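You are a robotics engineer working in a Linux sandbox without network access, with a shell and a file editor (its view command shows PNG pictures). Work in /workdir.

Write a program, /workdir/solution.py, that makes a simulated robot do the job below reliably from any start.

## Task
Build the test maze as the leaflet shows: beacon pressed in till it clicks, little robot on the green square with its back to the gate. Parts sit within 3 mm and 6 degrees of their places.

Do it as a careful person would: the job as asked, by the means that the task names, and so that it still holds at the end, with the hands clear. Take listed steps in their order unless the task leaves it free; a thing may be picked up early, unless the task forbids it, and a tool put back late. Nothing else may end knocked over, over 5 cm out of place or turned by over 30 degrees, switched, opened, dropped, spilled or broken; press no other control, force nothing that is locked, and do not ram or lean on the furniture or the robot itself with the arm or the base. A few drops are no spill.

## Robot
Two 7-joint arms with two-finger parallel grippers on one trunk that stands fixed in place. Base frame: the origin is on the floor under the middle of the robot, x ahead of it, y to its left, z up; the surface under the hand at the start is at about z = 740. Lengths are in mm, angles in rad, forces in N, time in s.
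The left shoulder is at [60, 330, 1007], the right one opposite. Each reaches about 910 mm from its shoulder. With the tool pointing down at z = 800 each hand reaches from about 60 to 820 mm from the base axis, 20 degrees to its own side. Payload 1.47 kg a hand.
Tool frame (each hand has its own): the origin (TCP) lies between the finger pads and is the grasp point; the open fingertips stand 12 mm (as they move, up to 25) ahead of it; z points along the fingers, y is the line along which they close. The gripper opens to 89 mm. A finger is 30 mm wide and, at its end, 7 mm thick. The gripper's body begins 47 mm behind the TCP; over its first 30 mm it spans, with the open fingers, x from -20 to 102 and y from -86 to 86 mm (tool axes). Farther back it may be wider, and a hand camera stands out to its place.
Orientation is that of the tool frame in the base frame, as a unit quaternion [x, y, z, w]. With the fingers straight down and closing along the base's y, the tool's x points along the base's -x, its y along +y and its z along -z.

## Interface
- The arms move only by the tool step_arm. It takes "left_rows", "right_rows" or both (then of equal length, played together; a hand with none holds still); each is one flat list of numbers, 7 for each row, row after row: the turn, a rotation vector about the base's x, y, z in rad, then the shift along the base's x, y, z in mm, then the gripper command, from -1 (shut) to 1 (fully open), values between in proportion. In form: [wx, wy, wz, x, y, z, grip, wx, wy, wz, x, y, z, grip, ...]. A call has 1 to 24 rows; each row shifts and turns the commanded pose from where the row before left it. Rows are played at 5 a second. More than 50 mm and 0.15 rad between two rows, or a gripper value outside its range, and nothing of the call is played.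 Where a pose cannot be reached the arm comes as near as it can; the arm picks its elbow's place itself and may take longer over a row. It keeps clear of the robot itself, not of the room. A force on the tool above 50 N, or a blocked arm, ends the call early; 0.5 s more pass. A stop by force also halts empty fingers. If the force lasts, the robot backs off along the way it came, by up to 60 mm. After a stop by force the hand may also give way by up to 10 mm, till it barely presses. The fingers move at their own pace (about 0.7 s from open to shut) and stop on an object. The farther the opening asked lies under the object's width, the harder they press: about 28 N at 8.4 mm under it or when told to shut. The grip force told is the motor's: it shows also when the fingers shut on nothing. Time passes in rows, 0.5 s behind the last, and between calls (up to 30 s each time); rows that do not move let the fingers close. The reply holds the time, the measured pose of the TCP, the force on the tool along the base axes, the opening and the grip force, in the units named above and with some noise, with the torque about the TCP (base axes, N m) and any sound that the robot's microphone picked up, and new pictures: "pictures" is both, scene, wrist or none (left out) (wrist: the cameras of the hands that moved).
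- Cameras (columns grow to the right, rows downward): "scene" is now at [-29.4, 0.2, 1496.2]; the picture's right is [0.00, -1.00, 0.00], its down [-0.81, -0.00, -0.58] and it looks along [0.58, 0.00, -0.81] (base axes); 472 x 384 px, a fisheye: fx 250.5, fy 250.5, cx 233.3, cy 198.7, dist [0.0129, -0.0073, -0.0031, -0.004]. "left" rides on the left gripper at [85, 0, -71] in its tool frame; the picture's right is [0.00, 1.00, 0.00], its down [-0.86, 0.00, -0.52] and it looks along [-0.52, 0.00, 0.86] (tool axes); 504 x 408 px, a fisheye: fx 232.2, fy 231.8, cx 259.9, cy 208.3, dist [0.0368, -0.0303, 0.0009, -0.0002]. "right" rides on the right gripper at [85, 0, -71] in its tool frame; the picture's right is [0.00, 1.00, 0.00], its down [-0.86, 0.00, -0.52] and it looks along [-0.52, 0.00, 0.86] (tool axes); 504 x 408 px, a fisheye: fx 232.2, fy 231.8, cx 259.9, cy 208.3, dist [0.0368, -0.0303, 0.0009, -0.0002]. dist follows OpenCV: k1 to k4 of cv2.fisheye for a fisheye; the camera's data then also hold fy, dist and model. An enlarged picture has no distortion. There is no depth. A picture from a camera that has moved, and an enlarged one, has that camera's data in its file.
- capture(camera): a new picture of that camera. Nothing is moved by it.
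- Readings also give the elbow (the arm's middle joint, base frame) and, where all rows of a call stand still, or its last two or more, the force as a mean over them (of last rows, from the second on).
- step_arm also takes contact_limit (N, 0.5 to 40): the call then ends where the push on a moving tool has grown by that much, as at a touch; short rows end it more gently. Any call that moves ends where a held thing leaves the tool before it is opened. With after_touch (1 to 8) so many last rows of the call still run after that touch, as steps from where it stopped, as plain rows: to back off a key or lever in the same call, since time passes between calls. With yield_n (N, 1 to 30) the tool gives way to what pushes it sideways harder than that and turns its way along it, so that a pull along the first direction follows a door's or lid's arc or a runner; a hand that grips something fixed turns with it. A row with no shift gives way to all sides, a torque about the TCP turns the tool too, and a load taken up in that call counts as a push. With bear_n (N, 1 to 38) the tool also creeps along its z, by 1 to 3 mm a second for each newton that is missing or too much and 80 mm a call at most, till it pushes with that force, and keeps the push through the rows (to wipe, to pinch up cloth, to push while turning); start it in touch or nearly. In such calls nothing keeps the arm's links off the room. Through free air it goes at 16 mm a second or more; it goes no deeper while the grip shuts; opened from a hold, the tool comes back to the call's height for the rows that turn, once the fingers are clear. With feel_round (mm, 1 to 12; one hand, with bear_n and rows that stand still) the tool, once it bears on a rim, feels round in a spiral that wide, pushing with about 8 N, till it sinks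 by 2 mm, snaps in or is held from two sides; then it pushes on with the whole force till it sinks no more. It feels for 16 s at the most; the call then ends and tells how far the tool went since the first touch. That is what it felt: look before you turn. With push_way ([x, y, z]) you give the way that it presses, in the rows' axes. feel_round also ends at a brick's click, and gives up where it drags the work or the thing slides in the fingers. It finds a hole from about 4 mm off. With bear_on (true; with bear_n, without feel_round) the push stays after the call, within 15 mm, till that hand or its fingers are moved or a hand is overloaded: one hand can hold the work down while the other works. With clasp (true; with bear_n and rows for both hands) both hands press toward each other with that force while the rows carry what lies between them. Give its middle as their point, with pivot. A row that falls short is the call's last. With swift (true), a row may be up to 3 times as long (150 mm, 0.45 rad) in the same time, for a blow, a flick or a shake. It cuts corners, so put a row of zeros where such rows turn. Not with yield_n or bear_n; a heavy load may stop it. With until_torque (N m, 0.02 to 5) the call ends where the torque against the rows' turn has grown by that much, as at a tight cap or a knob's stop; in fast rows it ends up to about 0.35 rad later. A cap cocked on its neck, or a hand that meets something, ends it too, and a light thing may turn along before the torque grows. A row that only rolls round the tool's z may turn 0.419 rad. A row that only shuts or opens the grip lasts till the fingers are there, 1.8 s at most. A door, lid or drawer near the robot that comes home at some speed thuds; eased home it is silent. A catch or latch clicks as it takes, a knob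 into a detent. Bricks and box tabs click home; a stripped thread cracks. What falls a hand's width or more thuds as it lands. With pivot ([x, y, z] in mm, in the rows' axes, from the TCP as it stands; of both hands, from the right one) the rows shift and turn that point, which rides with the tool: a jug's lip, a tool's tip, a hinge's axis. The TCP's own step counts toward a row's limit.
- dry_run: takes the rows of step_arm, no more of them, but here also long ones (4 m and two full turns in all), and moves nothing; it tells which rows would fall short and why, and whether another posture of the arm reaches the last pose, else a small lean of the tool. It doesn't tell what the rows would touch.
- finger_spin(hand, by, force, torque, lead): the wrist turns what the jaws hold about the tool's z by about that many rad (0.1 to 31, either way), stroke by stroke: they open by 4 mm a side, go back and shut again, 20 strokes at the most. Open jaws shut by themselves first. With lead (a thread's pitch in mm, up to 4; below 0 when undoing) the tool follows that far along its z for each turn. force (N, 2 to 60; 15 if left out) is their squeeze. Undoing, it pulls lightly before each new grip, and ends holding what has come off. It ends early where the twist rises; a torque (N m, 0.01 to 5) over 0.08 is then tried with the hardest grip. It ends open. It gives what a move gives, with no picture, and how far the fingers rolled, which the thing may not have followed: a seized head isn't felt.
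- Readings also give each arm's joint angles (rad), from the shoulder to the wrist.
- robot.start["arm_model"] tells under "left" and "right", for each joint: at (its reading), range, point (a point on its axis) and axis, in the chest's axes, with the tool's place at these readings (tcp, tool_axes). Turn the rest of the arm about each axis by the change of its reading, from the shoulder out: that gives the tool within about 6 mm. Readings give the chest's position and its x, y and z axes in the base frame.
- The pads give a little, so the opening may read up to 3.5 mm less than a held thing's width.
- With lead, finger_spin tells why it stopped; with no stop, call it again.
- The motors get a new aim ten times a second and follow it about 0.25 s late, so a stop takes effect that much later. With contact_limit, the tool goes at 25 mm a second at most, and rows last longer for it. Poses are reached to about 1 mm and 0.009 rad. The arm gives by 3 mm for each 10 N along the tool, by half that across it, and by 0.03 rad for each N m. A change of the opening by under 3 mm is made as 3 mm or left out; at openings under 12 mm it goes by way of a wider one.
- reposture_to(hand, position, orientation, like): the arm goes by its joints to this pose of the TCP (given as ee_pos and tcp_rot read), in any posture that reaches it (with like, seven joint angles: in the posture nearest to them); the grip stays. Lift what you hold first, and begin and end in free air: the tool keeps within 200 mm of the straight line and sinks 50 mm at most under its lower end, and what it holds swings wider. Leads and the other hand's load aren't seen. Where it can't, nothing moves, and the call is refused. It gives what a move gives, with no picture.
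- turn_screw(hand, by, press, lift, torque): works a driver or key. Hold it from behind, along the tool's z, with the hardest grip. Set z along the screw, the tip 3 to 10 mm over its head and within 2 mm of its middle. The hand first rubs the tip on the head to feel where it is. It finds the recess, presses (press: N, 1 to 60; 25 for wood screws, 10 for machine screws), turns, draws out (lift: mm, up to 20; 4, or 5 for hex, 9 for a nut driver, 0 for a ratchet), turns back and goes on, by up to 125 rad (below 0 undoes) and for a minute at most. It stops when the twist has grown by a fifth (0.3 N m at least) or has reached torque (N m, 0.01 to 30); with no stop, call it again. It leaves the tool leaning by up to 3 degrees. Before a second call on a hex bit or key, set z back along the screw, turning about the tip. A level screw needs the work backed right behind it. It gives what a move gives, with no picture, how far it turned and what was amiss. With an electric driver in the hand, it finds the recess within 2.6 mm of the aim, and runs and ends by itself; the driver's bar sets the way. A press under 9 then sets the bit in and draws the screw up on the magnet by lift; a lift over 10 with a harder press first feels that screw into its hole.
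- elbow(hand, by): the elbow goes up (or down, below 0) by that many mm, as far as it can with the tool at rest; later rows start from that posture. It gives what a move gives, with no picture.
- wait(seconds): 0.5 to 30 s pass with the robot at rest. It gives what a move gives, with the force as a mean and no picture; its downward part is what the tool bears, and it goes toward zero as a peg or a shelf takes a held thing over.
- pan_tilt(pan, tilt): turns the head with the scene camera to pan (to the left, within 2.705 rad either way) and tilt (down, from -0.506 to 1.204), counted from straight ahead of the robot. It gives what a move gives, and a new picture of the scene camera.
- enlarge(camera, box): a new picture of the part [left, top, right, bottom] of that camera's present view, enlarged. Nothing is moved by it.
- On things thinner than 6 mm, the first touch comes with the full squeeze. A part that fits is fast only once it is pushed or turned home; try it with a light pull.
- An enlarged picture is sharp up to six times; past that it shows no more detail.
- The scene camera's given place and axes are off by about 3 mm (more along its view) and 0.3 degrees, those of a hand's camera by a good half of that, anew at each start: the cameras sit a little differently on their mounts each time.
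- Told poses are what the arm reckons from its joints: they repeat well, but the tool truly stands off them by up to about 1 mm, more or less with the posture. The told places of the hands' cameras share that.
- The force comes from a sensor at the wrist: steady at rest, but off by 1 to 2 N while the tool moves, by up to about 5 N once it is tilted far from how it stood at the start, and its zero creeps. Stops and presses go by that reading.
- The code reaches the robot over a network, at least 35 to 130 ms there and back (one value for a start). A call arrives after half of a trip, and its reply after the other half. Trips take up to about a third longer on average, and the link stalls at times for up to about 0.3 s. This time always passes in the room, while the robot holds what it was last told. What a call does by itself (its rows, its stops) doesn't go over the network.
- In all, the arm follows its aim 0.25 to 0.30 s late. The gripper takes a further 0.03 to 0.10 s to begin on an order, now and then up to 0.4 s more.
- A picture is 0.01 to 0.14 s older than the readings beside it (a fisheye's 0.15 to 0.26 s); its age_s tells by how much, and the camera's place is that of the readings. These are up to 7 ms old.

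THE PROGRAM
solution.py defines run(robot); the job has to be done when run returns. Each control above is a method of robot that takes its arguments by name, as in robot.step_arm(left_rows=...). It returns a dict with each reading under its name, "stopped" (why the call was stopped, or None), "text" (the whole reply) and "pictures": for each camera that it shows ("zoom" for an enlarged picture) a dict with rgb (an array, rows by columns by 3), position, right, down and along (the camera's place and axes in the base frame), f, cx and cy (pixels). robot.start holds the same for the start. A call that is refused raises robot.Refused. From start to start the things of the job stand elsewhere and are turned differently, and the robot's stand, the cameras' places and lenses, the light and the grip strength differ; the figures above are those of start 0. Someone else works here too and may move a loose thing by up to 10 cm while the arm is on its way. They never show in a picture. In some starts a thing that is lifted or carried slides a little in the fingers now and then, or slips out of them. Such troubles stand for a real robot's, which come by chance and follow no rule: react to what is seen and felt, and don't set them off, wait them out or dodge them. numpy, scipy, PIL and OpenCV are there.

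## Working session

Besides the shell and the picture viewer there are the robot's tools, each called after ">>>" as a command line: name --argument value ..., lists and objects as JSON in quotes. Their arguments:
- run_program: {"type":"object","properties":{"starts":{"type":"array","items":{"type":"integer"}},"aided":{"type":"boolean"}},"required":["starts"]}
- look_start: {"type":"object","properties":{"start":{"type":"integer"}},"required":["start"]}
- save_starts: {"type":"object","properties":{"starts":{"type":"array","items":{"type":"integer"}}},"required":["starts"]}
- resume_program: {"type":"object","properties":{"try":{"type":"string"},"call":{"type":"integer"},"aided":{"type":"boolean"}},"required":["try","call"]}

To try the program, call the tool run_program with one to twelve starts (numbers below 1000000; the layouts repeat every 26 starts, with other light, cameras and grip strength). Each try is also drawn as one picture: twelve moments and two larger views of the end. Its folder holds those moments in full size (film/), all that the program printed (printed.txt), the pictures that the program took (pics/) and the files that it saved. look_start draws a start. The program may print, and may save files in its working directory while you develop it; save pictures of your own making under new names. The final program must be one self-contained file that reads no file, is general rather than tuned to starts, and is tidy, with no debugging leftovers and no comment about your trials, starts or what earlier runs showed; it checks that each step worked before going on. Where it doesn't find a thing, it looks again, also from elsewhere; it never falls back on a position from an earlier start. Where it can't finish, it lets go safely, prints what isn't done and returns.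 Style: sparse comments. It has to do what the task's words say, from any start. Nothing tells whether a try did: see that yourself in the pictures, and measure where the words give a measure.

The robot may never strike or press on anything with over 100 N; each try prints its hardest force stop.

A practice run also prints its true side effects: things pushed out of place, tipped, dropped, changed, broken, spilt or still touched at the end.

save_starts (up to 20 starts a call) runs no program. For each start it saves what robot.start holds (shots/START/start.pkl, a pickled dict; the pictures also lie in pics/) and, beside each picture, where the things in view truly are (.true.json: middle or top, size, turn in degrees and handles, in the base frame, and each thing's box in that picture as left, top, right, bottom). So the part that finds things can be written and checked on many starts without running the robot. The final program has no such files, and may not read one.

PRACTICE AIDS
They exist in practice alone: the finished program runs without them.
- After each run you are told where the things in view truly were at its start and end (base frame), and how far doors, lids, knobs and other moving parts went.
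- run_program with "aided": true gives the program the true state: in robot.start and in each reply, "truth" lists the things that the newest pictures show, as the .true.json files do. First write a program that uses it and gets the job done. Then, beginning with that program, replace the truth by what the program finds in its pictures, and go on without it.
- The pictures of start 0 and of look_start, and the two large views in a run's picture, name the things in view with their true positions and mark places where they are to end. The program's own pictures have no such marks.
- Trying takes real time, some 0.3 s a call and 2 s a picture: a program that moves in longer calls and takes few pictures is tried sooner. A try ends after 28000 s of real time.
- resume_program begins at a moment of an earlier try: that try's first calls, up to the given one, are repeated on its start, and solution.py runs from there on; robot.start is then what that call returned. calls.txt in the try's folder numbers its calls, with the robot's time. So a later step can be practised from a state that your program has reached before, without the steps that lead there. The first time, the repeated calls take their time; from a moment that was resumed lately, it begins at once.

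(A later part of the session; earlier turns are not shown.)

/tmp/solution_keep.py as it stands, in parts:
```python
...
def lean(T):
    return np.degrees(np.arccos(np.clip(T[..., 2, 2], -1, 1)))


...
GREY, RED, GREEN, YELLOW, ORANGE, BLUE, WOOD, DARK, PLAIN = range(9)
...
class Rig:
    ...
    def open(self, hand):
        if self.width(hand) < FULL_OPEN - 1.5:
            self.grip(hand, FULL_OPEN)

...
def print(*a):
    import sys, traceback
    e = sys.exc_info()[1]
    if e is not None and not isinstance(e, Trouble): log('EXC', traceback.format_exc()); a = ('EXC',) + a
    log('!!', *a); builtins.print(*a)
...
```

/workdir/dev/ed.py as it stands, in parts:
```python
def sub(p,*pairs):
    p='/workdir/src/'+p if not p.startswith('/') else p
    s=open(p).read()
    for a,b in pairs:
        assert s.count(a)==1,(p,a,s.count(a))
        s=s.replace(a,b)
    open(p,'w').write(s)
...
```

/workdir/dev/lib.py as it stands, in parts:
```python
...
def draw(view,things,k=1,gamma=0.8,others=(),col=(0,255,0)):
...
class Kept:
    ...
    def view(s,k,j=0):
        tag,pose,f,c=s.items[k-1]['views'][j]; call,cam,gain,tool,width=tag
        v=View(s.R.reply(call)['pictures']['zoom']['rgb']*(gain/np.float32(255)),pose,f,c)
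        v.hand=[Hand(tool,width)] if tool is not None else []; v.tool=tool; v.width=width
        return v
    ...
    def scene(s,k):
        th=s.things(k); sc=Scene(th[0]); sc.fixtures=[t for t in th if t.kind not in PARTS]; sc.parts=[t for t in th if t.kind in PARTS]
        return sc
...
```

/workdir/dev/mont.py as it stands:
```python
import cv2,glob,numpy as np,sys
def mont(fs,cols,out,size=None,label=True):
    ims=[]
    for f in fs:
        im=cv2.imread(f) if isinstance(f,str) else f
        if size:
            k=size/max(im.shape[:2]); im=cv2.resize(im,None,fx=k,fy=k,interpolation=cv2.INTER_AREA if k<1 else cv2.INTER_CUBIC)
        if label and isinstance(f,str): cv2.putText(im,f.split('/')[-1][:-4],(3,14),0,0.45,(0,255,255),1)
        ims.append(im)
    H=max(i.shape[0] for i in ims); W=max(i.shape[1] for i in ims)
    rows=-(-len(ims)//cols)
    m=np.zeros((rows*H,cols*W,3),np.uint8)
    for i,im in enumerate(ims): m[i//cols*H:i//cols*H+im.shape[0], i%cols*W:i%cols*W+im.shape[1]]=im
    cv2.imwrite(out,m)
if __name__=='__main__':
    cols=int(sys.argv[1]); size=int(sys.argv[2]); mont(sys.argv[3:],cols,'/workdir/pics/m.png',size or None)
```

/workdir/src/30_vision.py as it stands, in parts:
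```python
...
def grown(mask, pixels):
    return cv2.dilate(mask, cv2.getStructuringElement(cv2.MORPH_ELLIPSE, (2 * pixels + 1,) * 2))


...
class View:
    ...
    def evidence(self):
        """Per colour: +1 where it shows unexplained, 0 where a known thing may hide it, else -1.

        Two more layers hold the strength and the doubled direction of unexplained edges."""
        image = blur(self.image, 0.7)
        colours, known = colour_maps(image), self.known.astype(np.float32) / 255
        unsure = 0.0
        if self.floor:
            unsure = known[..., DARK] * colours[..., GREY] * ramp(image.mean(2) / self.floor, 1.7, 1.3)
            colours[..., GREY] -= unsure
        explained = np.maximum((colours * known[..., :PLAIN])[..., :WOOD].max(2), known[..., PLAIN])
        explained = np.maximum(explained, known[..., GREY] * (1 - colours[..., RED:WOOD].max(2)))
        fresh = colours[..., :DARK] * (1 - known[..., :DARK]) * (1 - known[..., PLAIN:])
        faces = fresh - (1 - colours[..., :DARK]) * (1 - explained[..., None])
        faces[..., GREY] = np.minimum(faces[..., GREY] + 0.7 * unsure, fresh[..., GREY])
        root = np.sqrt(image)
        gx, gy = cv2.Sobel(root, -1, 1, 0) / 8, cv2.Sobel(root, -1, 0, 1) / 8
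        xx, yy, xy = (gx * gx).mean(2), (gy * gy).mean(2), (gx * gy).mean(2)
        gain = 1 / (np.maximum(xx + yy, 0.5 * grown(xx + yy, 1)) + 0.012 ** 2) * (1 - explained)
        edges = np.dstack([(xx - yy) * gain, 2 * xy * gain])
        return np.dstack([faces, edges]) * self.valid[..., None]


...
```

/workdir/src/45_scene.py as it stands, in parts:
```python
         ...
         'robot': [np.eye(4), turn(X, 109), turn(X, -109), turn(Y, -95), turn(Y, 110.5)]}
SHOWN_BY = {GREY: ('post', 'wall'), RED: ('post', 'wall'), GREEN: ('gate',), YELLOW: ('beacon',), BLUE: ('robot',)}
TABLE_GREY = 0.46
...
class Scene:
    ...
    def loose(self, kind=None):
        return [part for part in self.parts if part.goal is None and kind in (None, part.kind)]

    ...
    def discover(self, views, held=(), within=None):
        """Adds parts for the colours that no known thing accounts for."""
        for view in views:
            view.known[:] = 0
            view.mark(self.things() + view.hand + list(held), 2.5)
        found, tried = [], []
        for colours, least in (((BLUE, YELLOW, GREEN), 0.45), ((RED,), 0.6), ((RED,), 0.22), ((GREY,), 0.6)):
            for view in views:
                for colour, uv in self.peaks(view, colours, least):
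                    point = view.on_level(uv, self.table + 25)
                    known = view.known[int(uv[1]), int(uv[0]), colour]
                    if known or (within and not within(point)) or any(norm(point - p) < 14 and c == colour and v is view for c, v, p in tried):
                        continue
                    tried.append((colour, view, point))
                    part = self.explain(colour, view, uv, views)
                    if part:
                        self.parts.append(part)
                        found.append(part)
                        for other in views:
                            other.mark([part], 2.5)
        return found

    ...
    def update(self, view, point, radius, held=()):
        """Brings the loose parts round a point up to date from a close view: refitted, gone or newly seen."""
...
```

```bash
cd /workdir && sed -n 351,700p src/70_job.py
```

```text
        """Lowers the open hand toward a pose as far as it stays well clear of everything."""
        boxes, halves = hand_boxes(FULL_OPEN)
        swept = [np.concatenate(pair) for pair in zip((boxes, halves), boxes_of((span(16), span(45), (-50, 25))))]
        up = way_up(tool)
        poses = shifted(tool, up * np.arange(10, (self.rig.aims[hand] - tool)[2, 3], 5)[:, None] / up[2])
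        free = clearance(poses[:, None] @ swept[0], swept[1], self.scene.things(), 10, 110 * up) > 7
        if free.any() and self.descend(hand, poses[free.argmax()]) > 1:
            raise Trouble('the hand met something')

    def let_go(self):
        """Opens the fingers as far as there is room, and rises. Gives the part as it was left."""
        move, part, rig = self.load, self.held()[0], self.rig
        (gap,), _ = self.planner.room(rig.tool(move.hand)[None], move.width, self.scene.things(), RELEASE_GAPS)
        self.load = None
        # The fingers spring as they open, so at the gate the hand first leans away from the little robot.
        at_gate = move.kind == 'gate' and move.goal is not None
        if at_gate:
            rig.shift(move.hand, -3 * self.scene.board.pose[:3, 0], pace=1.5)
        rig.grip(move.hand, move.width + 2 * max(gap, RELEASE_GAPS[-1][0]))
        if at_gate:
            rig.shift(move.hand, 2.2 * self.scene.board.pose[:3, 0], pace=1.5)
        log('  release', gap, rig.width(move.hand))
        self.scene.parts.append(part)
        self.rise(move.hand, 8)
        rig.open(move.hand)
        return part

    def set_down(self):
        """Lowers the load onto the table, if its spot is still free."""
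        move, scene = self.load, self.scene
        spot = Thing(move.kind, move.target).middle
        self.inspect(move.hand, spot, 90)
        known = self.measure_load()
        tool = move.target @ move.grasp
        free = min(part_clearance(move.kind, move.target[None], scene.parts)[0],
                   clearance((tool @ self.body(move.hand)[0])[None], self.body(move.hand)[1], scene.parts)[0]) > 3
        if not free or (self.descend(move.hand, shifted(tool, 8 * Z), 5) > 2 and known):
            self.planner.taken.append(spot)
            raise Trouble(f'something is in the way of the {move.kind}')
        self.measure_load()
        self.descend(move.hand, shifted(move.target @ move.grasp, -5 * Z), 3, 1)

    def put(self):
        move, hand, self.reviewed = self.load, self.load.hand, False
        self.carry(move.target @ move.grasp)
        if move.goal is None:
            self.set_down()
            self.inspect(hand, self.let_go().middle, 90)
        else:
            clicks = self.rig.clicks
            self.insert()
            if move.kind == 'beacon':
                self.clicked = self.rig.clicks > clicks or self.bear_down(hand, 25)
            self.presses[spot_of(move.goal)], proud = 0, self.proud()
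            self.check_place(hand, self.let_go(), move.goal, proud)

    def unload(self):
        self.rise(self.load.hand)
        self.load = self.planner.unloading(self.load, self.held()[0].pose, self.scene.things())
        self.put()

    # ------------------------------------------------------------ fitting parts in

    def aim(self):
        """Holds the load just over its place, by what the hand's camera shows of both."""
        move, rig = self.load, self.rig
        for _ in range(5):
            wide = rig.look(move.hand, around((self.scene.board.pose @ move.goal)[:3, 3] + 15 * Z, 130, 20))
            close = self.measure_load()
            if close is None:
                raise Trouble(f'the {move.kind} does not show well in the hand')
            self.sight_board([wide, close])
            keep('aim', [wide], None, [self.scene.board] + self.held(), (), self.scene)
            seated = self.scene.board.pose @ move.goal @ move.grasp
            if not np.isfinite(self.planner.room(seated[None], move.width, self.scene.things(), RELEASE_GAPS)[1][0]):
                raise Trouble(f'the {move.kind} sits badly in the hand')
            pose = shifted(seated, (ENTRY[move.kind] + 5) * Z)
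            log(' aim', (pose - rig.aims[move.hand])[:3, 3], np.degrees(difference(pose, rig.aims[move.hand])[1]))
            if apart(pose, rig.aims[move.hand]) < 3:
                self.settle(move.hand, pose)
                return
            if (pose - rig.aims[move.hand])[2, 3] > 0:
                self.settle(move.hand, pose, pace=5)
            elif self.descend(move.hand, pose) > 2:
                rig.shift(move.hand, 10 * Z)
        raise Trouble(f'the {move.kind} could not be held over its place')

    def proud(self):
        """How far the load stands above its place."""
        return (self.held()[0].pose - self.scene.board.pose @ self.load.goal)[2, 3]

    def lower(self, limit):
        """Lowers the load straight into its place, until it bears."""
        hand = self.load.hand
        stopped = self.push(hand, shifted(self.rig.aims[hand], -(self.proud() + 3 + limit / 2) * Z), limit=limit, pace=2)
        log(' seat', limit, (self.held()[0].pose - self.scene.board.pose @ self.load.goal)[:3, 3], self.rig.force(hand), stopped)

    def plug_in(self, bias):
        """Puts a peg into its hole, feeling for the hole if it lands on the rim. Says whether it is in."""
        hand = self.load.hand
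        if bias:
            self.rig.shift(hand, 2.5 * bias * unit(np.cross(self.rig.tool(hand)[:3, 1], Z)))
        self.lower(9)
        if self.proud() > 4:
            self.rig.rest(hand, 2, bear_n=12, feel_round=4, push_way=[0, 0, -1])
            self.check_load()
            self.measure_load()
            log(' felt', (self.held()[0].pose - self.scene.board.pose @ self.load.goal)[:3, 3])
        return self.proud() < 4

    def slot_in(self, bias):
        """Dips one end of a wall into its groove, then levels the other into its own. Says whether it is in."""
        move = self.load
        top = self.scene.board.pose @ move.goal @ frame(HEIGHT * Z)
        end = 1 if (abs(apply(move.goal, PITCH / 2 * X[None])[0, :2]) < (PITCH, 1.5 * PITCH)).all() else -1
        way = [top @ frame((bias + shift * end, 0, z)) @ turn(Y, dip * end) @ move.grasp for shift, z, dip in DIP]
        self.push(move.hand, *way, limit=9, pace=1.5)
        self.measure_load()
        log(' dip', bias, end, (self.held()[0].pose - top)[:3, 3], lean(self.held()[0].pose), self.rig.force(move.hand))
        if self.proud() > HEIGHT - 3 or lean(self.held()[0].pose) > 3:
            return False
        for limit in (8, 13):
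            if self.proud() > 2:
                self.lower(limit)
        return self.proud() < HEIGHT - 8

    def insert(self):
        """Brings the load into its place, and tries anew where it catches."""
        move = self.load
        for bias in (0, 1.5, -1.5, 0):
            self.aim()
            if move.kind == 'robot':
                self.lower(3)
                done = self.proud() < 2.5
            else:
                done = self.plug_in(bias) if ENTRY[move.kind] == PEG else self.slot_in(bias)
            if done:
                return
            self.doubt |= self.proud() < ENTRY[move.kind] - 3
            self.rig.shift(move.hand, (ENTRY[move.kind] + 5 - self.proud()) * Z, pace=3)
            self.check_load()
        raise Trouble(f'the {move.kind} does not go in')

    def check_place(self, hand, part, goal, proud=0.0):
        """Notes a part as placed if the hand's camera shows it there and the hand didn't feel it stand proud."""
        wide = self.rig.look(hand, around(part.middle, 130, 20))
        close = self.rig.look(hand, around(part.middle, part.shape.radius + 15, part.shape.radius))
        self.sight_board([wide, close])
        keep('placed', [close], None, [Thing(part.kind, self.scene.board.pose @ goal)], (), self.scene)
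        if proud < 3.5 and self.scene.seated(part, goal, [close]):
            part.goal, part.pose = goal, self.scene.board.pose @ goal
        else:
            part.goal = None
            self.scene.update(wide, part.middle, 90)

    def standing_in(self, kind, goal):
        """The part that stands in a place, home or not, if there is one."""
        place = self.scene.board.pose @ goal
        for part in self.scene.parts:
            if part.kind == kind and misfit(kind, part.pose, place)[1] < 8:
                offset = part.middle - apply(place, part.shape.middle[None])[0]
                if norm(offset[:2]) < 4 and -3 < offset[2] < max(ENTRY[kind] - 2, 3):
                    return part
        return None

    def is_home(self, part):
        return part.goal is not None and (part.kind != 'beacon' or self.clicked)

    def press_home(self, kind, goal):
        """Looks at a part that stands in its place and, unless it is home, presses on it with the shut fingers."""
        rig, planner, part = self.rig, self.planner, self.standing_in(kind, goal)
        self.presses[spot_of(goal)] += 1
        place, others = self.scene.board.pose @ goal, self.scene.things(part)
        top = part.shape.corners[:, 2].max() * Z
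        yaws, tilts = combinations(range(0, 360, 30), (0, -10, 10, -20, 20)).T
        tools = place @ pointing_down(top, yaws) @ turn(Y, tilts) @ frame(-fingertip(0) * Z)
        costs = np.array([planner.reach(hand, tools, others, 70)[1] for hand in HANDS]) + (tilts / 12) ** 2
        costs += planner.room(tools, 0, others, RELEASE_GAPS)[1]
        if not np.isfinite(costs).any():
            raise Trouble(f'the {kind} cannot be pressed')
        k, i = np.unravel_index(costs.argmin(), costs.shape)
        hand = HANDS[k]
        self.travel(hand, planner.hover(hand, tools[i], FULL_OPEN))
        rig.grip(hand, FULL_OPEN)
        self.check_place(hand, part, goal)
        part = self.standing_in(kind, goal)
        if part and self.is_home(part):
            self.presses[spot_of(goal)] = 0
        if part is None or self.is_home(part) or kind == 'robot':
            return
        tool = self.scene.board.pose @ goal @ inverse(place) @ tools[i]
        rig.grip(hand, 0)
        self.descend(hand, shifted(tool, (max((part.pose - place)[2, 3], 0) + 6) * Z))
        self.push(hand, shifted(tool, -10 * Z), limit=6, pace=1.5)
        if kind == 'beacon':
            self.clicked |= self.bear_down(hand, 35)
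        else:
            self.bear_down(hand, 12)
        log(' press', (rig.tool(hand) - tool)[:3, 3], rig.force(hand), self.clicked)
        proud = (rig.tool(hand) - tool)[2, 3]
        self.rise(hand)
        rig.open(hand)
        self.check_place(hand, part, goal, proud)

    # ------------------------------------------------------------ the order of work

    def open_places(self, step):
        kind, goals = step
        return [goal for goal in goals if spot_of(goal) not in [spot_of(part.goal) for part in self.scene.placed(kind)]]

    def aside(self, part):
        others = self.scene.things(part)
        picks, rests = self.planner.picks(part, others), STANDING[part.kind] + LYING[part.kind]
        return self.planner.set_asides(part.kind, picks, others, rests)[:1]

    def choose(self, step):
        """The part to move next for a step, and how."""
        scene, kind = self.scene, step[0]
        strays = [part for part in scene.loose() if scene.on_board(part)]
        for part in strays:
            moves = self.aside(part) if part.kind != kind else []
            if moves:
                return part, moves
        parts = sorted(scene.loose(kind), key=lambda part: -part.middle[1])
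        for group in ([part for part in parts if part in strays], parts):
            plans = []
            for stops, part in itertools.product((0, 2), group):
                others, rank = scene.things(part), parts.index(part)
                places = [scene.board.pose @ goal for goal in self.open_places(step)]
                free = part_clearance(kind, np.array(places), [p for p in scene.loose() if p is not part], sweep=80 * Z) > 2
                places = list(itertools.compress(places, free))
                if places:
                    moves, cost = self.planner.route(part, places[min(rank, len(places) - 1)], others, stops)
                    if moves:
                        moves[-1].goal = inverse(scene.board.pose) @ moves[-1].target
                        plans.append((cost + 3 * (rank >= len(places)), part, moves))
                        if plans[-1][0] < GOOD_MOVE + stops * EXTRA_MOVE:
                            break
            if plans:
                return min(plans, key=lambda plan: plan[0])[1:]
        for part in sorted(scene.loose(), key=lambda p: min([norm(p.middle - q.middle) for q in parts if q is not p] + [999])):
            if any(0 < norm(part.middle - other.middle) < 150 for other in parts):
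                moves = self.aside(part)
                if moves:
                    return part, moves
        if parts:
            self.unsure_of = RNG.choice(parts + strays).middle
        raise Trouble(f'no way was found to bring a {kind}')

    def unfinished(self):
        """The kind and the place of a part that stands in its place but isn't known to be home."""
        for kind, goals in self.steps:
            for goal in goals:
                part = self.standing_in(kind, goal)
                if part and not self.is_home(part) and self.presses[spot_of(goal)] < 2:
                    return kind, goal
        return None

    def advance(self):
        """Does the next thing that is due. Says whether there was any."""
        if self.load:
            self.unload()
        elif not self.surveyed:
            self.survey()
        elif self.unsure_of is not None:
            point, self.unsure_of = self.unsure_of, None
            self.look_round(point)
            self.surveyed = not self.scene.lacking()
        elif self.doubt:
            self.review()
        elif self.unfinished():
            self.press_home(*self.unfinished())
        elif any(map(self.open_places, self.steps)):
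            step = next(filter(self.open_places, self.steps))
            if not self.scene.loose(step[0]):
                self.surveyed = False
                raise Trouble(f'a {step[0]} is not to be seen')
            part, moves = self.choose(step)
            log('MOVE', part, round(lean(part.pose)), [(m.hand, int(m.width), int(m.swing), round(float(m.cost), 1)) for m in moves], self.rig.now['clock'])
            if self.take(part, moves[0]):
                self.put()
        elif not self.reviewed:
            self.review()
        else:
            return False
        return True

    def build(self):
        best, setbacks = 0, 0
        for _ in range(MOST_MOVES):
            try:
                if not self.advance():
                    return
            except Exception as trouble:
                print(f'{str(trouble).capitalize()}.')
                setbacks += 1
                self.doubt = True
                self.surveyed &= setbacks % 4 > 0
            if self.scene and len(self.scene.placed()) > best:
                best, setbacks = len(self.scene.placed()), 0
            if setbacks > MOST_SETBACKS:
                return

    def leave(self):
        """Sets down what is still held, takes the hands away and tells what isn't done."""
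        if self.scene is None:
            print('Nothing is built.')
            return
        for action in (self.unload, self.drop_low):
            if self.load:
                    action()
        for hand in HANDS:
            with contextlib.suppress(Trouble, self.Refused):
                self.park(hand)
        missing = [f'{len(self.open_places(step))} x {step[0]}' for step in self.steps if self.open_places(step)]
        if missing:
            print('Not in place: ' + ', '.join(missing) + '.')
        if not self.clicked:
            print('The beacon was not heard to click.')

    def drop_low(self):
        hand, part = self.load.hand, self.held()[0]
        self.descend(hand, shifted(self.rig.aims[hand], (self.scene.table - lowest(part.kind, part.pose)) * Z), 3, 2)
        self.let_go()


def run(robot):
    job = Job(robot)
    job.build()
    job.leave()
```

```bash
cd /workdir && cat dev/lib.py dev/debug.py dev/wrap.py dev/brief.sh; ls runs/037_start114 | head -100; ls runs/037_start114 | wc -l
```

```text
import glob,sys,json,pickle,time,os
sys.path.insert(0,'/workdir/dev')
exec(''.join(open(f).read() for f in sorted(glob.glob('/workdir/src/*.py'))))
from mont import mont
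np.set_printoptions(precision=2,suppress=True,linewidth=170)
def loadpic(f):
    d=json.load(open(f[:-4]+'.json'))
    d={k:(np.array(v) if isinstance(v,list) else v) for k,v in d.items()}
    d['rgb']=cv2.imread(f)[:,:,::-1].copy()
    return d
def asview(p,gain=(1.12,1,0.95)):
    R=Rotation.from_matrix(np.array([p['right'],p['down'],p['along']]).T).as_matrix()
    return View((p['rgb']/255*np.array(gain)).astype(np.float32),frame(p['position'],R),p['f'],(p['cx'],p['cy']))
def draw(view,things,k=1,gamma=0.8,others=(),col=(0,255,0)):
    im=np.clip(view.image**gamma*255,0,255).astype(np.uint8)[:,:,::-1]
    im=cv2.resize(im,None,fx=k,fy=k,interpolation=cv2.INTER_CUBIC if k>1 else cv2.INTER_AREA).copy()
    for t in things:
        e=t.shape.edges[outline(t.shape.edges,apply(inverse(t.pose),view.eye[None]))[0]]
        e=e[in_sight(t.shape,t.pose,e[:,:3],view,others)]
        for u,v in (view.project(apply(t.pose,e[:,:3]))+0.5)*k-0.5:
            cv2.circle(im,(int(round(u*8)),int(round(v*8))),8 if k>=1.5 else 4,col,-1,cv2.LINE_AA,3)
    return im
def truthpose(t):
    kind={'maze post':'post','maze wall':'wall','green gate':'gate','little robot':'robot'}.get(t['name'],t['name'])
    return kind,np.array(t['centre']),t['yaw'],t['tilt']
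class Replay:
    """Plays a logged run back; raises StopIteration-like error at divergence."""
    class Refused(Exception): pass
    class Diverged(BaseException): pass
    def __init__(s,d,strict=True):
        s.d=d; s.log=pickle.load(open(d+'/log.pkl','rb')); s.i=0; s.strict=strict
        nums=sorted({int(os.path.basename(f).split('_')[0]) for f in glob.glob(d+'/pics/*.png')})
        s.num=dict(zip([i for i,l in enumerate(s.log) if isinstance(l[2],dict) and l[2]['pictures']],nums))
        s.start=s.reply(0)
    def reply(s,i):
        r=s.log[i][2]
        if isinstance(r,str): raise s.Refused(r)
        r=dict(r); r['pictures']={c:dict(p,rgb=cv2.imread(f'{s.d}/pics/{s.num[i]:03d}_{c}.png')[:,:,::-1].copy()) for c,p in r['pictures'].items()}
        return r
    def __getattr__(s,name):
        def f(**kw):
            s.i+=1
            if s.i>=len(s.log) or s.log[s.i][0]!=name: raise s.Diverged(f'call {s.i}: {name}')
            return s.reply(s.i)
        return f
def truth_of(layout):
    out={}
    for f in glob.glob(f'/workdir/shots/{layout}/pics/*.true.json'):
        d=json.load(open(f)); d=d if isinstance(d,list) else d.get('things',d)
        for t in d: out[(t['name'],tuple(t['centre']))]=t
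    return list(out.values())
def survey_views(d):
    R=Replay(d); rig=Rig(R); out={'scene':[],'left':[],'right':[]}; done=set()
    while R.i+1<len(R.log):
        name,kw,_=R.log[R.i+1]
        if name=='enlarge':
            cam=kw['camera']
            if cam in HANDS and cam not in done: rig.calibrate(cam); done.add(cam); continue
            out[cam].append(rig.look(cam,np.zeros((1,3))))
        elif name=='pan_tilt': rig.aim_head(0,0)
        else: rig.call(name,**kw)
    s=int(d.split('start')[1])%26
    ph=[t for t in truth_of(s) if 'holder' in t['name']][0]; c=ph['centre']
    B=frame((c[0]+15,c[1]-300,755) if ph['name']=='post holder' else (c[0],c[1]+300,755))
    return out,B,s
SURVEYS=['/workdir/runs/010_start0']+sorted(glob.glob('/workdir/runs/011_*'))
def stored(s):
    L,B=pickle.load(open(f'/workdir/dev/sv{s}.pkl','rb')); ms=[]
    for im,pose,f,c,valid,hands in L:
        m=View(im.astype(np.float32),pose,f,c,valid.astype(np.float32)); m.hand=[Hand(h,88.8) for h in hands]; ms.append(m)
    return ms,B
PAL=np.array([(200,200,200),(0,0,255),(0,200,0),(0,255,255),(0,128,255),(255,80,0),(30,70,120)],np.float32)
def classes(v):
    e=np.maximum(v.evidence()[...,:DARK],0); return np.clip(e@PAL,0,255).astype(np.uint8)
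class Kept:
    def __init__(s,d):
        s.d=d if d.startswith('/') else glob.glob('/workdir/runs/'+d+'*')[0]; s.items=pickle.load(open(s.d+'/kept.pkl','rb')); s.R=Replay(s.d)
    def view(s,k,j=0):
        tag,pose,f,c=s.items[k-1]['views'][j]; call,cam,gain,tool,width=tag
        v=View(s.R.reply(call)['pictures']['zoom']['rgb']*(gain/np.float32(255)),pose,f,c)
        v.hand=[Hand(tool,width)] if tool is not None else []; v.tool=tool; v.width=width
        return v
    def things(s,k,key='world'):
        out=[]
        for kind,pose,goal in s.items[k-1][key] or []:
            t=Thing(kind,pose); t.goal=goal; t.quality=.7; out.append(t)
        return out
    def scene(s,k):
        th=s.things(k); sc=Scene(th[0]); sc.fixtures=[t for t in th if t.kind not in PARTS]; sc.parts=[t for t in th if t.kind in PARTS]
        return sc
def bgr(v,g=0.8): return np.clip(v.image**g*255,0,255).astype(np.uint8)[:,:,::-1].copy()
def log(*a): pass
def keep(*a,**k): pass
def replay_survey(d):
    """The five survey mosaics of a run, with the job."""
    global keep
    got=[]
    def keep(name,views,*a,**k): got.append(views)
    job=Job(Replay('/workdir/runs/'+d)); job.survey(job.find_board()); return job,got[0]


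np.set_printoptions(precision=2, suppress=True, linewidth=200)
KEPT = []
MOST_SETBACKS = 5
import builtins
def log(*a):
    with open('debug.txt', 'a') as f: builtins.print(*a, file=f)
def print(*a):
    import sys, traceback
    e = sys.exc_info()[1]
    if e is not None and not isinstance(e, Trouble): log('EXC', traceback.format_exc()); a = ('EXC',) + a
    log('!!', *a); builtins.print(*a)
_look = Rig.look
def _tagged(self, camera, points):
    view = _look(self, camera, points)
    view.tag = (CALLS[0], camera, self.gains[camera].copy(), self.tool(camera) if camera in HANDS else None, self.width(camera) if camera in HANDS else None)
    return view
Rig.look = _tagged
CALLS = [0]
def keep(name, views, scene=None, extra=(), before=(), world=None, draw=True, **more):
    things = (scene.things() if scene else []) + list(extra)
    flat = lambda ts: [(t.kind, t.pose, t.goal) for t in ts]
    KEPT.append(dict(name=name, views=[(getattr(v, 'tag', None), v.pose, v.focal, v.centre) for v in views], extra=flat(extra), before=flat(before),
                     world=flat((world or scene).things()) if (world or scene) else None, call=CALLS[0], **more))
    if not draw: return
    for j, view in enumerate(views):
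        im = np.clip(view.image ** 0.7 * 255, 0, 255).astype(np.uint8)[:, :, ::-1].copy()
        for t in things:
            e = t.shape.edges[outline(t.shape.edges, apply(inverse(t.pose), view.eye[None]))[0]]
            e = e[in_sight(t.shape, t.pose, e[:, :3], view, [o for o in things if o is not t])]
            for u, v in view.project(apply(t.pose, e[:, :3])):
                cv2.circle(im, (int(round(u * 8)), int(round(v * 8))), 6, (0, 255, 0), -1, cv2.LINE_AA, 3)
        cv2.imwrite('k%03d_%s%s.jpg' % (len(KEPT), name, j or ''), im)
    log('   [k%03d %s c%d]' % (len(KEPT), name, CALLS[0]))


_run = run
def run(robot):
    import pickle, time
    calls = []
    class Logged:
        start = robot.start
        Refused = robot.Refused
        def __getattr__(self, name):
            def f(**kw):
                CALLS[0] = len(calls)
                try:
                    r = getattr(robot, name)(**kw)
                except robot.Refused as e:
                    calls.append((name, kw, str(e))); raise
                calls.append((name, kw, slim(r)))
                for line in r['text'].split('\n'):
                    if name != 'enlarge' and 'every row' not in line and not line.startswith(('clock', 'left', 'right', 'chest', 'head')) and 'as was asked' not in line:
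                        log('      >>', line[:150])
                return r
            return f
    def slim(r):
        r = dict(r)
        r['pictures'] = {c: {k: v for k, v in p.items() if k != 'rgb'} for c, p in (r.get('pictures') or {}).items()}
        return r
    calls.append(('start', {}, slim(robot.start)))
    t = time.time(); c = time.process_time()
    try:
        _run(Logged())
    except Exception:
        import traceback; log(traceback.format_exc()); print(traceback.format_exc()[-350:])
    finally:
        pickle.dump(calls, open('log.pkl', 'wb'))
        pickle.dump(KEPT, open('kept.pkl', 'wb'))
        print('real %.0f cpu %.0f calls %d clock %.0f' % (time.time() - t, time.process_time() - c, len(calls), [l[2] for l in calls if isinstance(l[2], dict) and 'clock' in l[2]][-1]['clock']))
#!/bin/sh
for d in "$@"; do echo == $d; grep -v '^   \[k\|  board\|  descend\|  load\|  seen\|  carried\| aim \|  grip\|  release\|  fits\| placed\| dip\| seat\|  bear\|^survey\|heard: snap\|held thing left' $d/debug.txt | cut -c1-150 | grep -v "^MOVE [a-z]* at \[[-0-9, ]*\] 0 \[('[a-z]*', [0-9]*, 0, [0-5]\.[0-9])\]"; done
calls.txt
debug.txt
film
film.png
k001_survey.jpg
k001_survey1.jpg
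k001_survey2.jpg
k001_survey3.jpg
k001_survey4.jpg
k003_inspect.jpg
k005_inspect.jpg
k006_load.jpg
k007_aim.jpg
k008_load.jpg
k009_aim.jpg
k010_placed.jpg
k012_inspect.jpg
k014_inspect.jpg
k015_load.jpg
k016_aim.jpg
k017_load.jpg
k018_aim.jpg
k019_placed.jpg
k021_inspect.jpg
k023_inspect.jpg
k024_load.jpg
k025_aim.jpg
k026_load.jpg
k027_aim.jpg
k028_placed.jpg
k030_inspect.jpg
k032_inspect.jpg
k033_load.jpg
k034_aim.jpg
k035_load.jpg
k036_aim.jpg
k037_placed.jpg
k039_inspect.jpg
k041_inspect.jpg
k042_load.jpg
k043_aim.jpg
k044_load.jpg
k045_aim.jpg
k046_load.jpg
k047_placed.jpg
k049_inspect.jpg
k051_inspect.jpg
k052_load.jpg
k053_aim.jpg
k054_load.jpg
k055_aim.jpg
k056_placed.jpg
k058_inspect.jpg
k060_inspect.jpg
k062_inspect.jpg
k063_load.jpg
k064_load.jpg
k066_inspect.jpg
k068_inspect.jpg
k070_inspect.jpg
k072_inspect.jpg
k074_inspect.jpg
k075_survey.jpg
k075_survey1.jpg
k075_survey2.jpg
k075_survey3.jpg
k075_survey4.jpg
k076_review.jpg
k076_review1.jpg
k076_review2.jpg
k076_review3.jpg
k077_survey.jpg
k077_survey1.jpg
k077_survey2.jpg
k077_survey3.jpg
k077_survey4.jpg
k078_review.jpg
k078_review1.jpg
k078_review2.jpg
k078_review3.jpg
k079_survey.jpg
k079_survey1.jpg
k079_survey2.jpg
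k079_survey3.jpg
k079_survey4.jpg
k080_review.jpg
k080_review1.jpg
k080_review2.jpg
k080_review3.jpg
k081_survey.jpg
k081_survey1.jpg
k081_survey2.jpg
k081_survey3.jpg
k081_survey4.jpg
k082_review.jpg
k082_review1.jpg
k082_review2.jpg
k082_review3.jpg
k083_survey.jpg
k083_survey1.jpg
124
```

```bash
cd /workdir; ls dev; grep -n "" runs/037_start114/printed.txt | tail -30 | cut -c1-250
```

```text
acc.py
ba.py
ba2.pkl
ba2.py
ba3.py
base.py
beacon.py
brief.sh
c12.py
c13.py
c14.py
calls.py
close.py
d1.py
d2.py
debug.py
detect.py
ed.py
fingers.pkl
hand1.py
hand2.py
lib.py
mk.sh
model.py
mont.py
pfit.py
pfit2.py
plan1.py
plan2.py
scene0.pkl
scene1.pkl
scene10.pkl
scene11.pkl
scene12.pkl
scene2.pkl
scene3.pkl
scene4.pkl
scene5.pkl
scene6.pkl
scene7.pkl
scene8.pkl
scene9.pkl
seat.py
sv0.pkl
sv1.pkl
sv10.pkl
sv11.pkl
sv12.pkl
sv2.pkl
sv3.pkl
sv4.pkl
sv5.pkl
sv6.pkl
sv7.pkl
sv8.pkl
sv9.pkl
t1.py
t2.py
t3.py
t4.py
t5.py
tri.py
util.py
wrap.py
x1.py
1:The beacon slipped out.
2:A beacon is not to be seen.
3:A beacon is not to be seen.
4:A beacon is not to be seen.
5:A beacon is not to be seen.
6:The beacon slipped out.
7:Not in place: 1 x beacon, 3 x wall, 3 x wall, 1 x robot, 1 x gate.
8:The beacon was not heard to click.
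9:real 846 cpu 130 calls 517 clock 673
```

```bash
cd /workdir && awk '/MOVE beacon at \[780/{f=1} f' runs/037_start114/debug.txt | grep -v '^ placed\|  board' | cut -c1-420 | head -150
```

```text
MOVE beacon at [780, 162, 751] 90 [('left', 72, 0, 6.0), ('left', 24, 0, 3.1)] 300.8
   [k058 inspect c210]
  seen [ 0.17 -0.25 -0.01] [-0.05 -0.38  0.24] 0.77
  descend False [ 0.03 -0.13 -0.34]
   [k060 inspect c213]
  seen [ 0.26 -0.33  0.04] [0.01 0.65 0.37] 0.75
  descend False [ 0.   -0.36  0.22]
  grip 72.0 [ 0.2 -0.3  0.6]
  carried None 0.509637597244666 [ 0.47  0.03 -0.47  0.01  0.1  -0.03 -0.07]
   [k062 inspect c221]
  fits [(1.2, 0.66), (2.0, 0.64), (2.3, 0.64), (2.3, 0.63), (2.1, 0.63), (1.9, 0.62)]
  load [-0.45 -0.63 -0.36] [ 0.43  0.   -0.33] 0.66
   [k063 load c222]
  descend False [-0.58  0.39 -0.1 ]
  fits [(0.4, 0.64), (1.5, 0.62), (1.6, 0.64), (1.3, 0.61), (1.5, 0.62), (1.2, 0.64)]
  load [-0.49 -0.14  0.82] [ 0.02  0.95 -0.09] 0.64
   [k064 load c225]
  descend True [ 0.18 -0.28  4.19]
  release 5.0 82.0
   [k066 inspect c232]
MOVE beacon at [501, 455, 751] 90 [('left', 24, 0, 3.4)] 350.1
   [k068 inspect c235]
  seen [-0.72 -0.68 -0.13] [ 0.08 -0.03 -0.19] 0.79
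  descend False [-0.   -0.18 -0.11]
   [k070 inspect c238]
  seen [-0.42 -0.39  0.25] [-0.39  0.08 -0.22] 0.81
  descend False [-0.14 -0.22 -0.09]
  grip 23.6 [-0.1 -0.4 -0.3]
      >> stopped in row 5 (left hand): the held thing left the tool; the commanded pose is now the measured one
!! The beacon slipped out.
   [k072 inspect c251]
   [k074 inspect c252]
   [k075 survey c290]
survey [615.68   0.72 753.35] ['board', 'leaflet', 'wall holder', 'post holder'] [('robot at [653, 492, 764]', 0, 0.7), ('gate at [399, -79, 757]', 0, 0.75), ('wall at [753, -335, 764]', 0, 0.84), ('wall at [718, -209, 756]', 0, 0.81), ('wall at [543, -216, 756]', 0, 0.79), ('wall at [713, -407, 757]', 0, 0.89), ('wall at [394, -328, 757]', 0, 0.74), ('wall at [394, -179, 756]', 0, 0.77)]
   [k076 review c296]
!! A beacon is not to be seen.
   [k077 survey c333]
survey [616.72  -0.16 754.4 ] ['board', 'leaflet', 'wall holder', 'post holder'] [('robot at [654, 491, 765]', 0, 0.64), ('gate at [400, -80, 758]', 0, 0.75), ('wall at [754, -335, 765]', 0, 0.81), ('wall at [718, -210, 757]', 0, 0.8), ('wall at [544, -217, 757]', 0, 0.85), ('wall at [395, -329, 758]', 0, 0.7), ('wall at [713, -408, 758]', 0, 0.8), ('wall at [395, -180, 757]', 0, 0.78)]
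   [k078 review c339]
!! A beacon is not to be seen.
   [k079 survey c376]
survey [616.29   0.74 754.49] ['board', 'leaflet', 'wall holder', 'post holder'] [('robot at [655, 492, 766]', 0, 0.68), ('gate at [400, -78, 757]', 0, 0.76), ('wall at [753, -335, 765]', 0, 0.87), ('wall at [717, -210, 757]', 0, 0.78), ('wall at [543, -216, 757]', 0, 0.8), ('wall at [713, -408, 757]', 0, 0.85), ('wall at [394, -328, 757]', 0, 0.66), ('wall at [394, -179, 757]', 0, 0.74)]
   [k080 review c382]
!! A beacon is not to be seen.
   [k081 survey c419]
survey [616.81   0.21 754.4 ] ['board', 'leaflet', 'wall holder', 'post holder'] [('robot at [654, 492, 765]', 0, 0.68), ('gate at [401, -79, 757]', 0, 0.77), ('wall at [754, -335, 765]', 0, 0.88), ('wall at [718, -210, 758]', 0, 0.78), ('wall at [544, -217, 758]', 0, 0.82), ('wall at [714, -408, 757]', 0, 0.88), ('wall at [395, -329, 757]', 0, 0.68), ('wall at [395, -180, 757]', 0, 0.75)]
   [k082 review c425]
!! A beacon is not to be seen.
   [k083 survey c462]
survey [616.92   0.39 754.16] ['board', 'leaflet', 'wall holder', 'post holder'] [('robot at [654, 491, 765]', 0, 0.73), ('gate at [401, -79, 757]', 0, 0.75), ('beacon at [695, 115, 766]', 90, 0.43), ('wall at [754, -335, 765]', 0, 0.87), ('wall at [718, -210, 757]', 0, 0.78), ('wall at [544, -217, 757]', 0, 0.87), ('wall at [395, -329, 757]', 0, 0.71), ('wall at [714, -408, 757]', 0, 0.84), ('wall at [395, -179, 757
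   [k084 review c468]
MOVE beacon at [695, 115, 766] 90 [('left', 24, 0, 0.7), ('left', 24, 0, 2.6)] 587.6
   [k086 inspect c471]
  seen [-1.29  0.51 -1.35] [-0.68 -0.32  0.54] 0.57
  descend False [-0.03  0.   -0.09]
   [k088 inspect c474]
  seen [-1.66  0.32 -1.07] [-0.03 -0.06  0.55] 0.57
  descend False [ 0.16  0.32 -0.18]
  grip 23.6 [-0.1  0.2  0. ]
  carried None 0.6296887499931348 [-0.01 -0.    0.01  0.    0.   -0.   -0.  ]
   [k090 inspect c482]
  fits [(0.6, 0.73), (2.1, 0.77), (5.0, 0.58), (2.0, 0.77), (1.9, 0.79), (2.1, 0.75)]
  load [ 1.1  -0.13 -0.29] [0.02 1.06 0.37] 0.79
   [k091 load c483]
  descend False [-0.35 -0.1  -0.34]
  fits [(0.1, 0.83), (1.8, 0.72), (0.4, 0.76), (2.1, 0.55), (2.0, 0.72), (0.5, 0.77)]
  load [ 0.03 -0.03  0.  ] [ 0.01  0.02 -0.08] 0.83
   [k092 load c486]
  descend True [ 0.   -0.16  5.66]
  release 5.0 33.6
   [k094 inspect c492]
   [k095 review c498]
MOVE beacon at [500, 451, 751] 90 [('left', 24, 0, 2.6)] 634.2
   [k097 inspect c502]
  seen [-0.94  0.67 -0.12] [-0.16  0.09 -0.32] 0.74
  descend False [ 0.   -0.06 -0.13]
   [k099 inspect c505]
  seen [-0.51  0.47  0.25] [ 0.58 -0.31 -0.22] 0.81
  descend False [0.21 0.46 0.22]
  grip 23.6 [ 0.2  0.  -0.8]
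      >> stopped in row 19 (left hand): the held thing left the tool; the commanded pose is now the measured one
!! The beacon slipped out.
!! Not in place: 1 x beacon, 3 x wall, 3 x wall, 1 x robot, 1 x gate.
!! The beacon was not heard to click.
!! real 846 cpu 130 calls 517 clock 673
```

```bash
cd /workdir && cd runs/037_start114 && python3 ../../dev/mont.py 3 560 k072_inspect.jpg k074_inspect.jpg k075_survey.jpg k075_survey1.jpg k076_review.jpg k076_review2.jpg k076_review1.jpg k076_review3.jpg k070_inspect.jpg; ls ../../pics/m.png
```

```text
../../pics/m.png
```

View /workdir/pics/m.png

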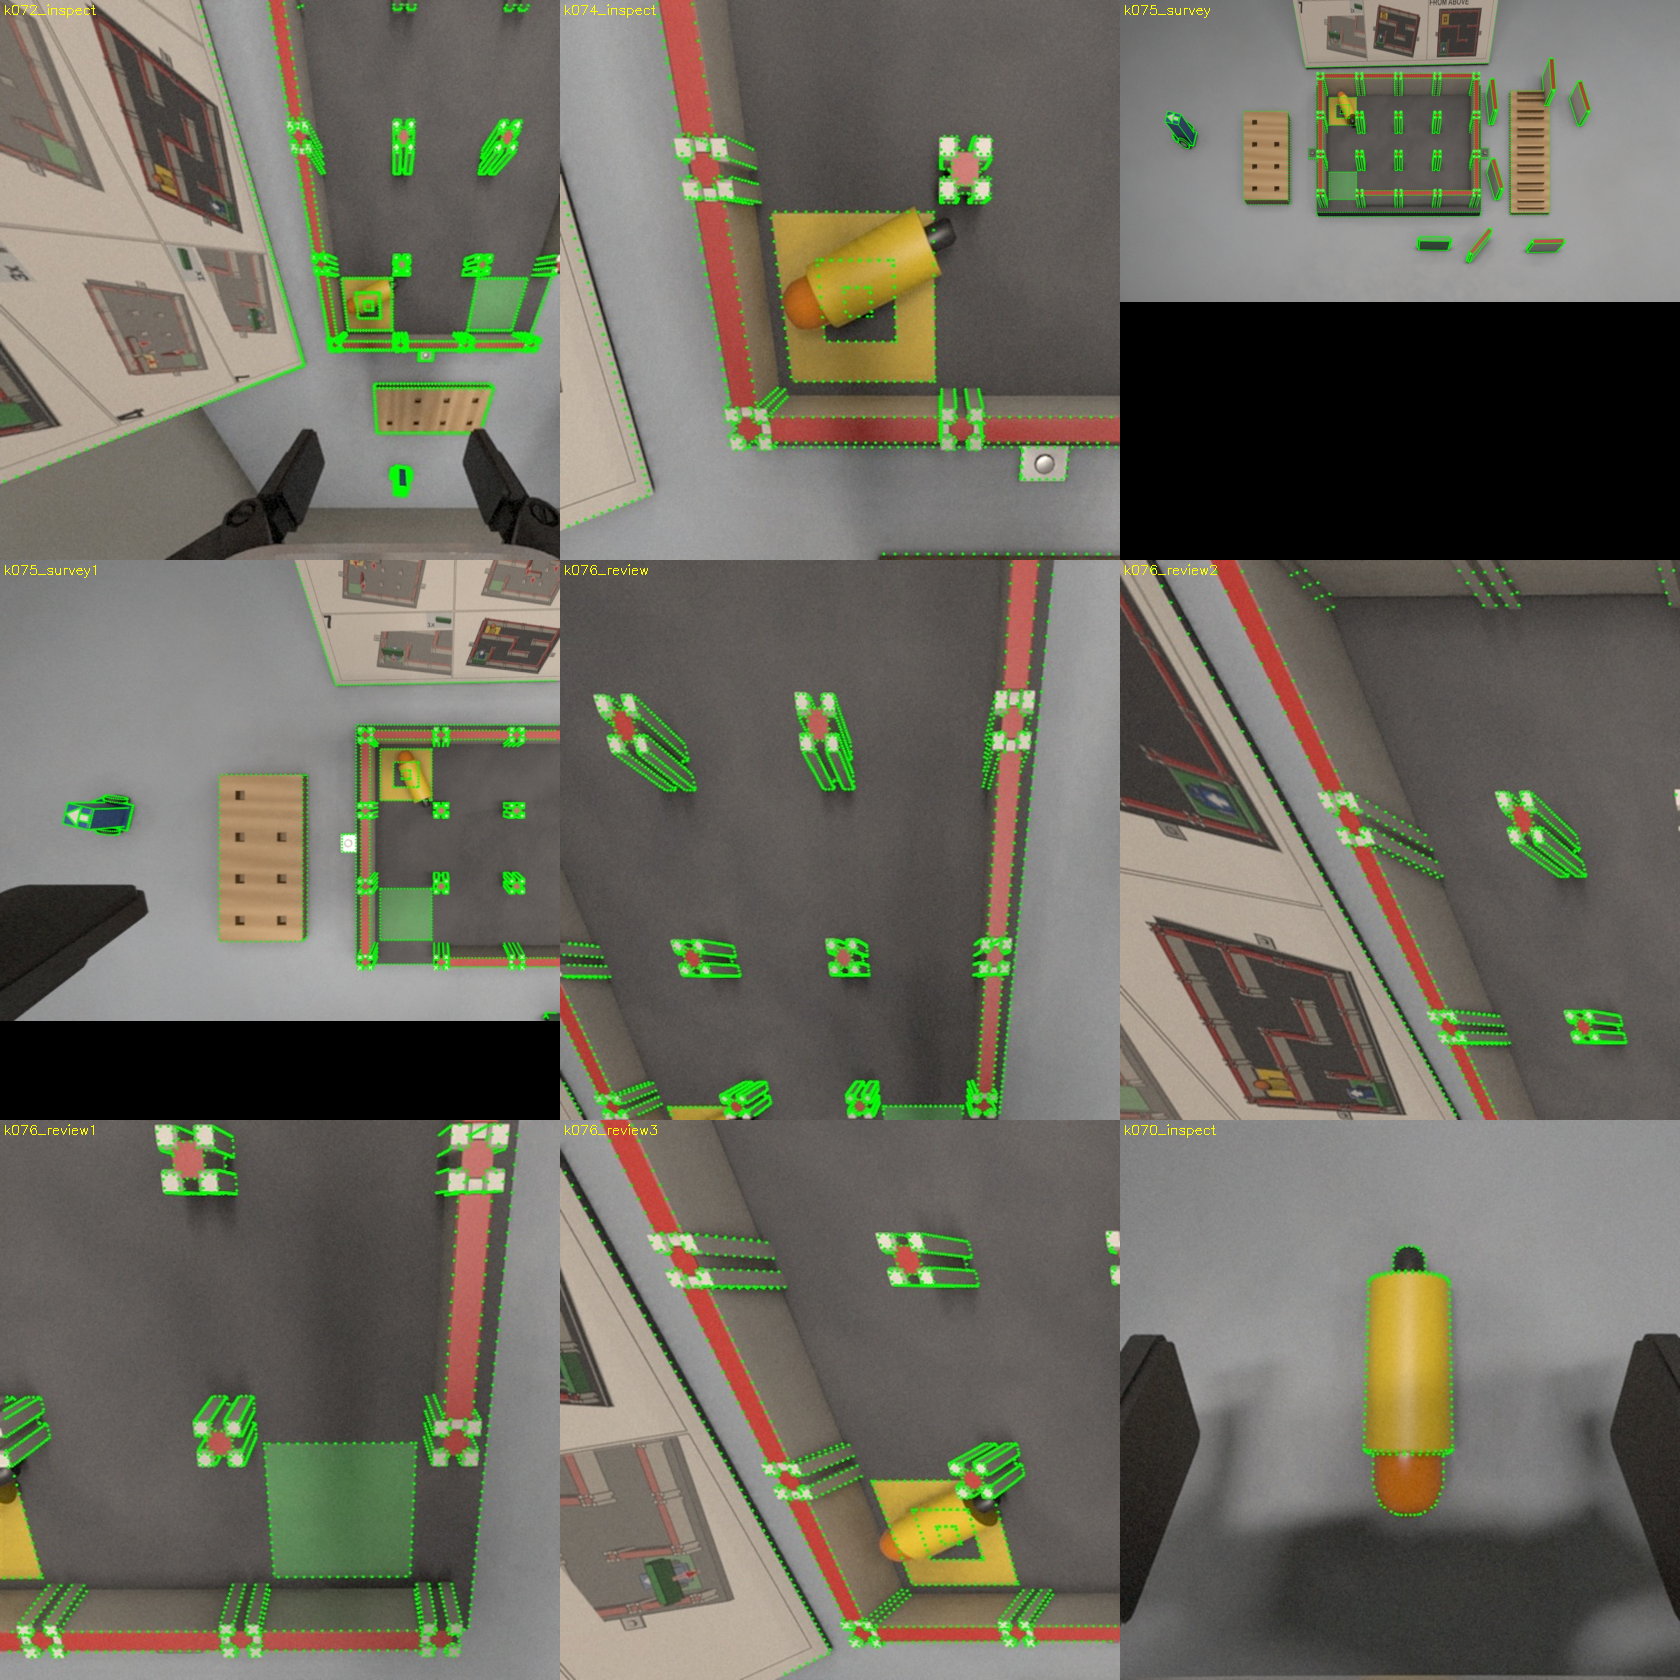

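```bash
cd /workdir && export OMP_NUM_THREADS=1 && cat dev/ed.py && cat > dev/y1.py <<'EOF'
exec(open('/workdir/dev/lib.py').read())
K=Kept('037_start114')
for k in (71,73):
    it=K.items[k-1]; print(it['name'],it['point'],it['radius'])
    sc=K.scene(k); v=K.view(k)
    t=time.time(); sc.update(v,it['point'],it['radius'])
    print([(str(p),round(float(lean(p.pose))),round(float(p.quality),2),round(float(p.score))) for p in sc.loose('beacon')],time.time()-t)
    cv2.imwrite(f'/workdir/pics/y{k}.png',draw(v,sc.loose('beacon')))
EOF
python3 - <<'EOF'
exec(open('/workdir/dev/ed.py').read())
sub('/workdir/src/45_scene.py',
("SHOWN_BY = {GREY: ('post', 'wall'), RED: ('post', 'wall'), GREEN: ('gate',), YELLOW: ('beacon',), BLUE: ('robot',)}",
"SHOWN_BY = {GREY: ('post', 'wall'), RED: ('post', 'wall'), GREEN: ('gate',), YELLOW: ('beacon',), ORANGE: ('beacon',),\n            BLUE: ('robot',)}"),
("(((BLUE, YELLOW, GREEN), 0.45),","(((BLUE, YELLOW, GREEN, ORANGE), 0.45),"))
EOF
python3 dev/y1.py
```

```text
def sub(p,*pairs):
    p='/workdir/src/'+p if not p.startswith('/') else p
    s=open(p).read()
    for a,b in pairs:
        assert s.count(a)==1,(p,a,s.count(a))
        s=s.replace(a,b)
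    open(p,'w').write(s)
def between(p,a,b,new):
    p='/workdir/src/'+p if not p.startswith('/') else p
    s=open(p).read(); i=s.index(a); j=s.index(b,i) if b else len(s)
    open(p,'w').write(s[:i]+new+s[j:])
before [694.67 140.89 754.02] 170
[('beacon at [694, 114, 767]', 90, 0.5, 586)] 1.431788444519043
before [694.67 140.89 754.02] 80
[('beacon at [693, 115, 767]', 90, 0.43, 705)] 0.8475162982940674
```

```bash
cd /workdir && export OMP_NUM_THREADS=1 && python3 - <<'EOF'
exec(open('/workdir/dev/ed.py').read())
sub('/workdir/src/30_vision.py',
("""        gain = 1 / (np.maximum(xx + yy, 0.5 * grown(xx + yy, 1)) + 0.012 ** 2) * (1 - explained)
""","""        # A part can lie on a square of its own colour, so edges there always count.
        squares = known[..., GREEN:ORANGE].max(2) * (1 - known[..., PLAIN])
        gain = np.maximum(1 - explained, squares) / (np.maximum(xx + yy, 0.5 * grown(xx + yy, 1)) + 0.012 ** 2)
"""))
EOF
python3 dev/y1.py; python3 dev/mont.py 2 600 pics/y71.png pics/y73.png
```

```text
before [694.67 140.89 754.02] 170
[('beacon at [693, 114, 767]', 90, 0.55, 904)] 1.564126968383789
before [694.67 140.89 754.02] 80
[('beacon at [693, 115, 767]', 90, 0.49, 1057)] 1.227245807647705
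```

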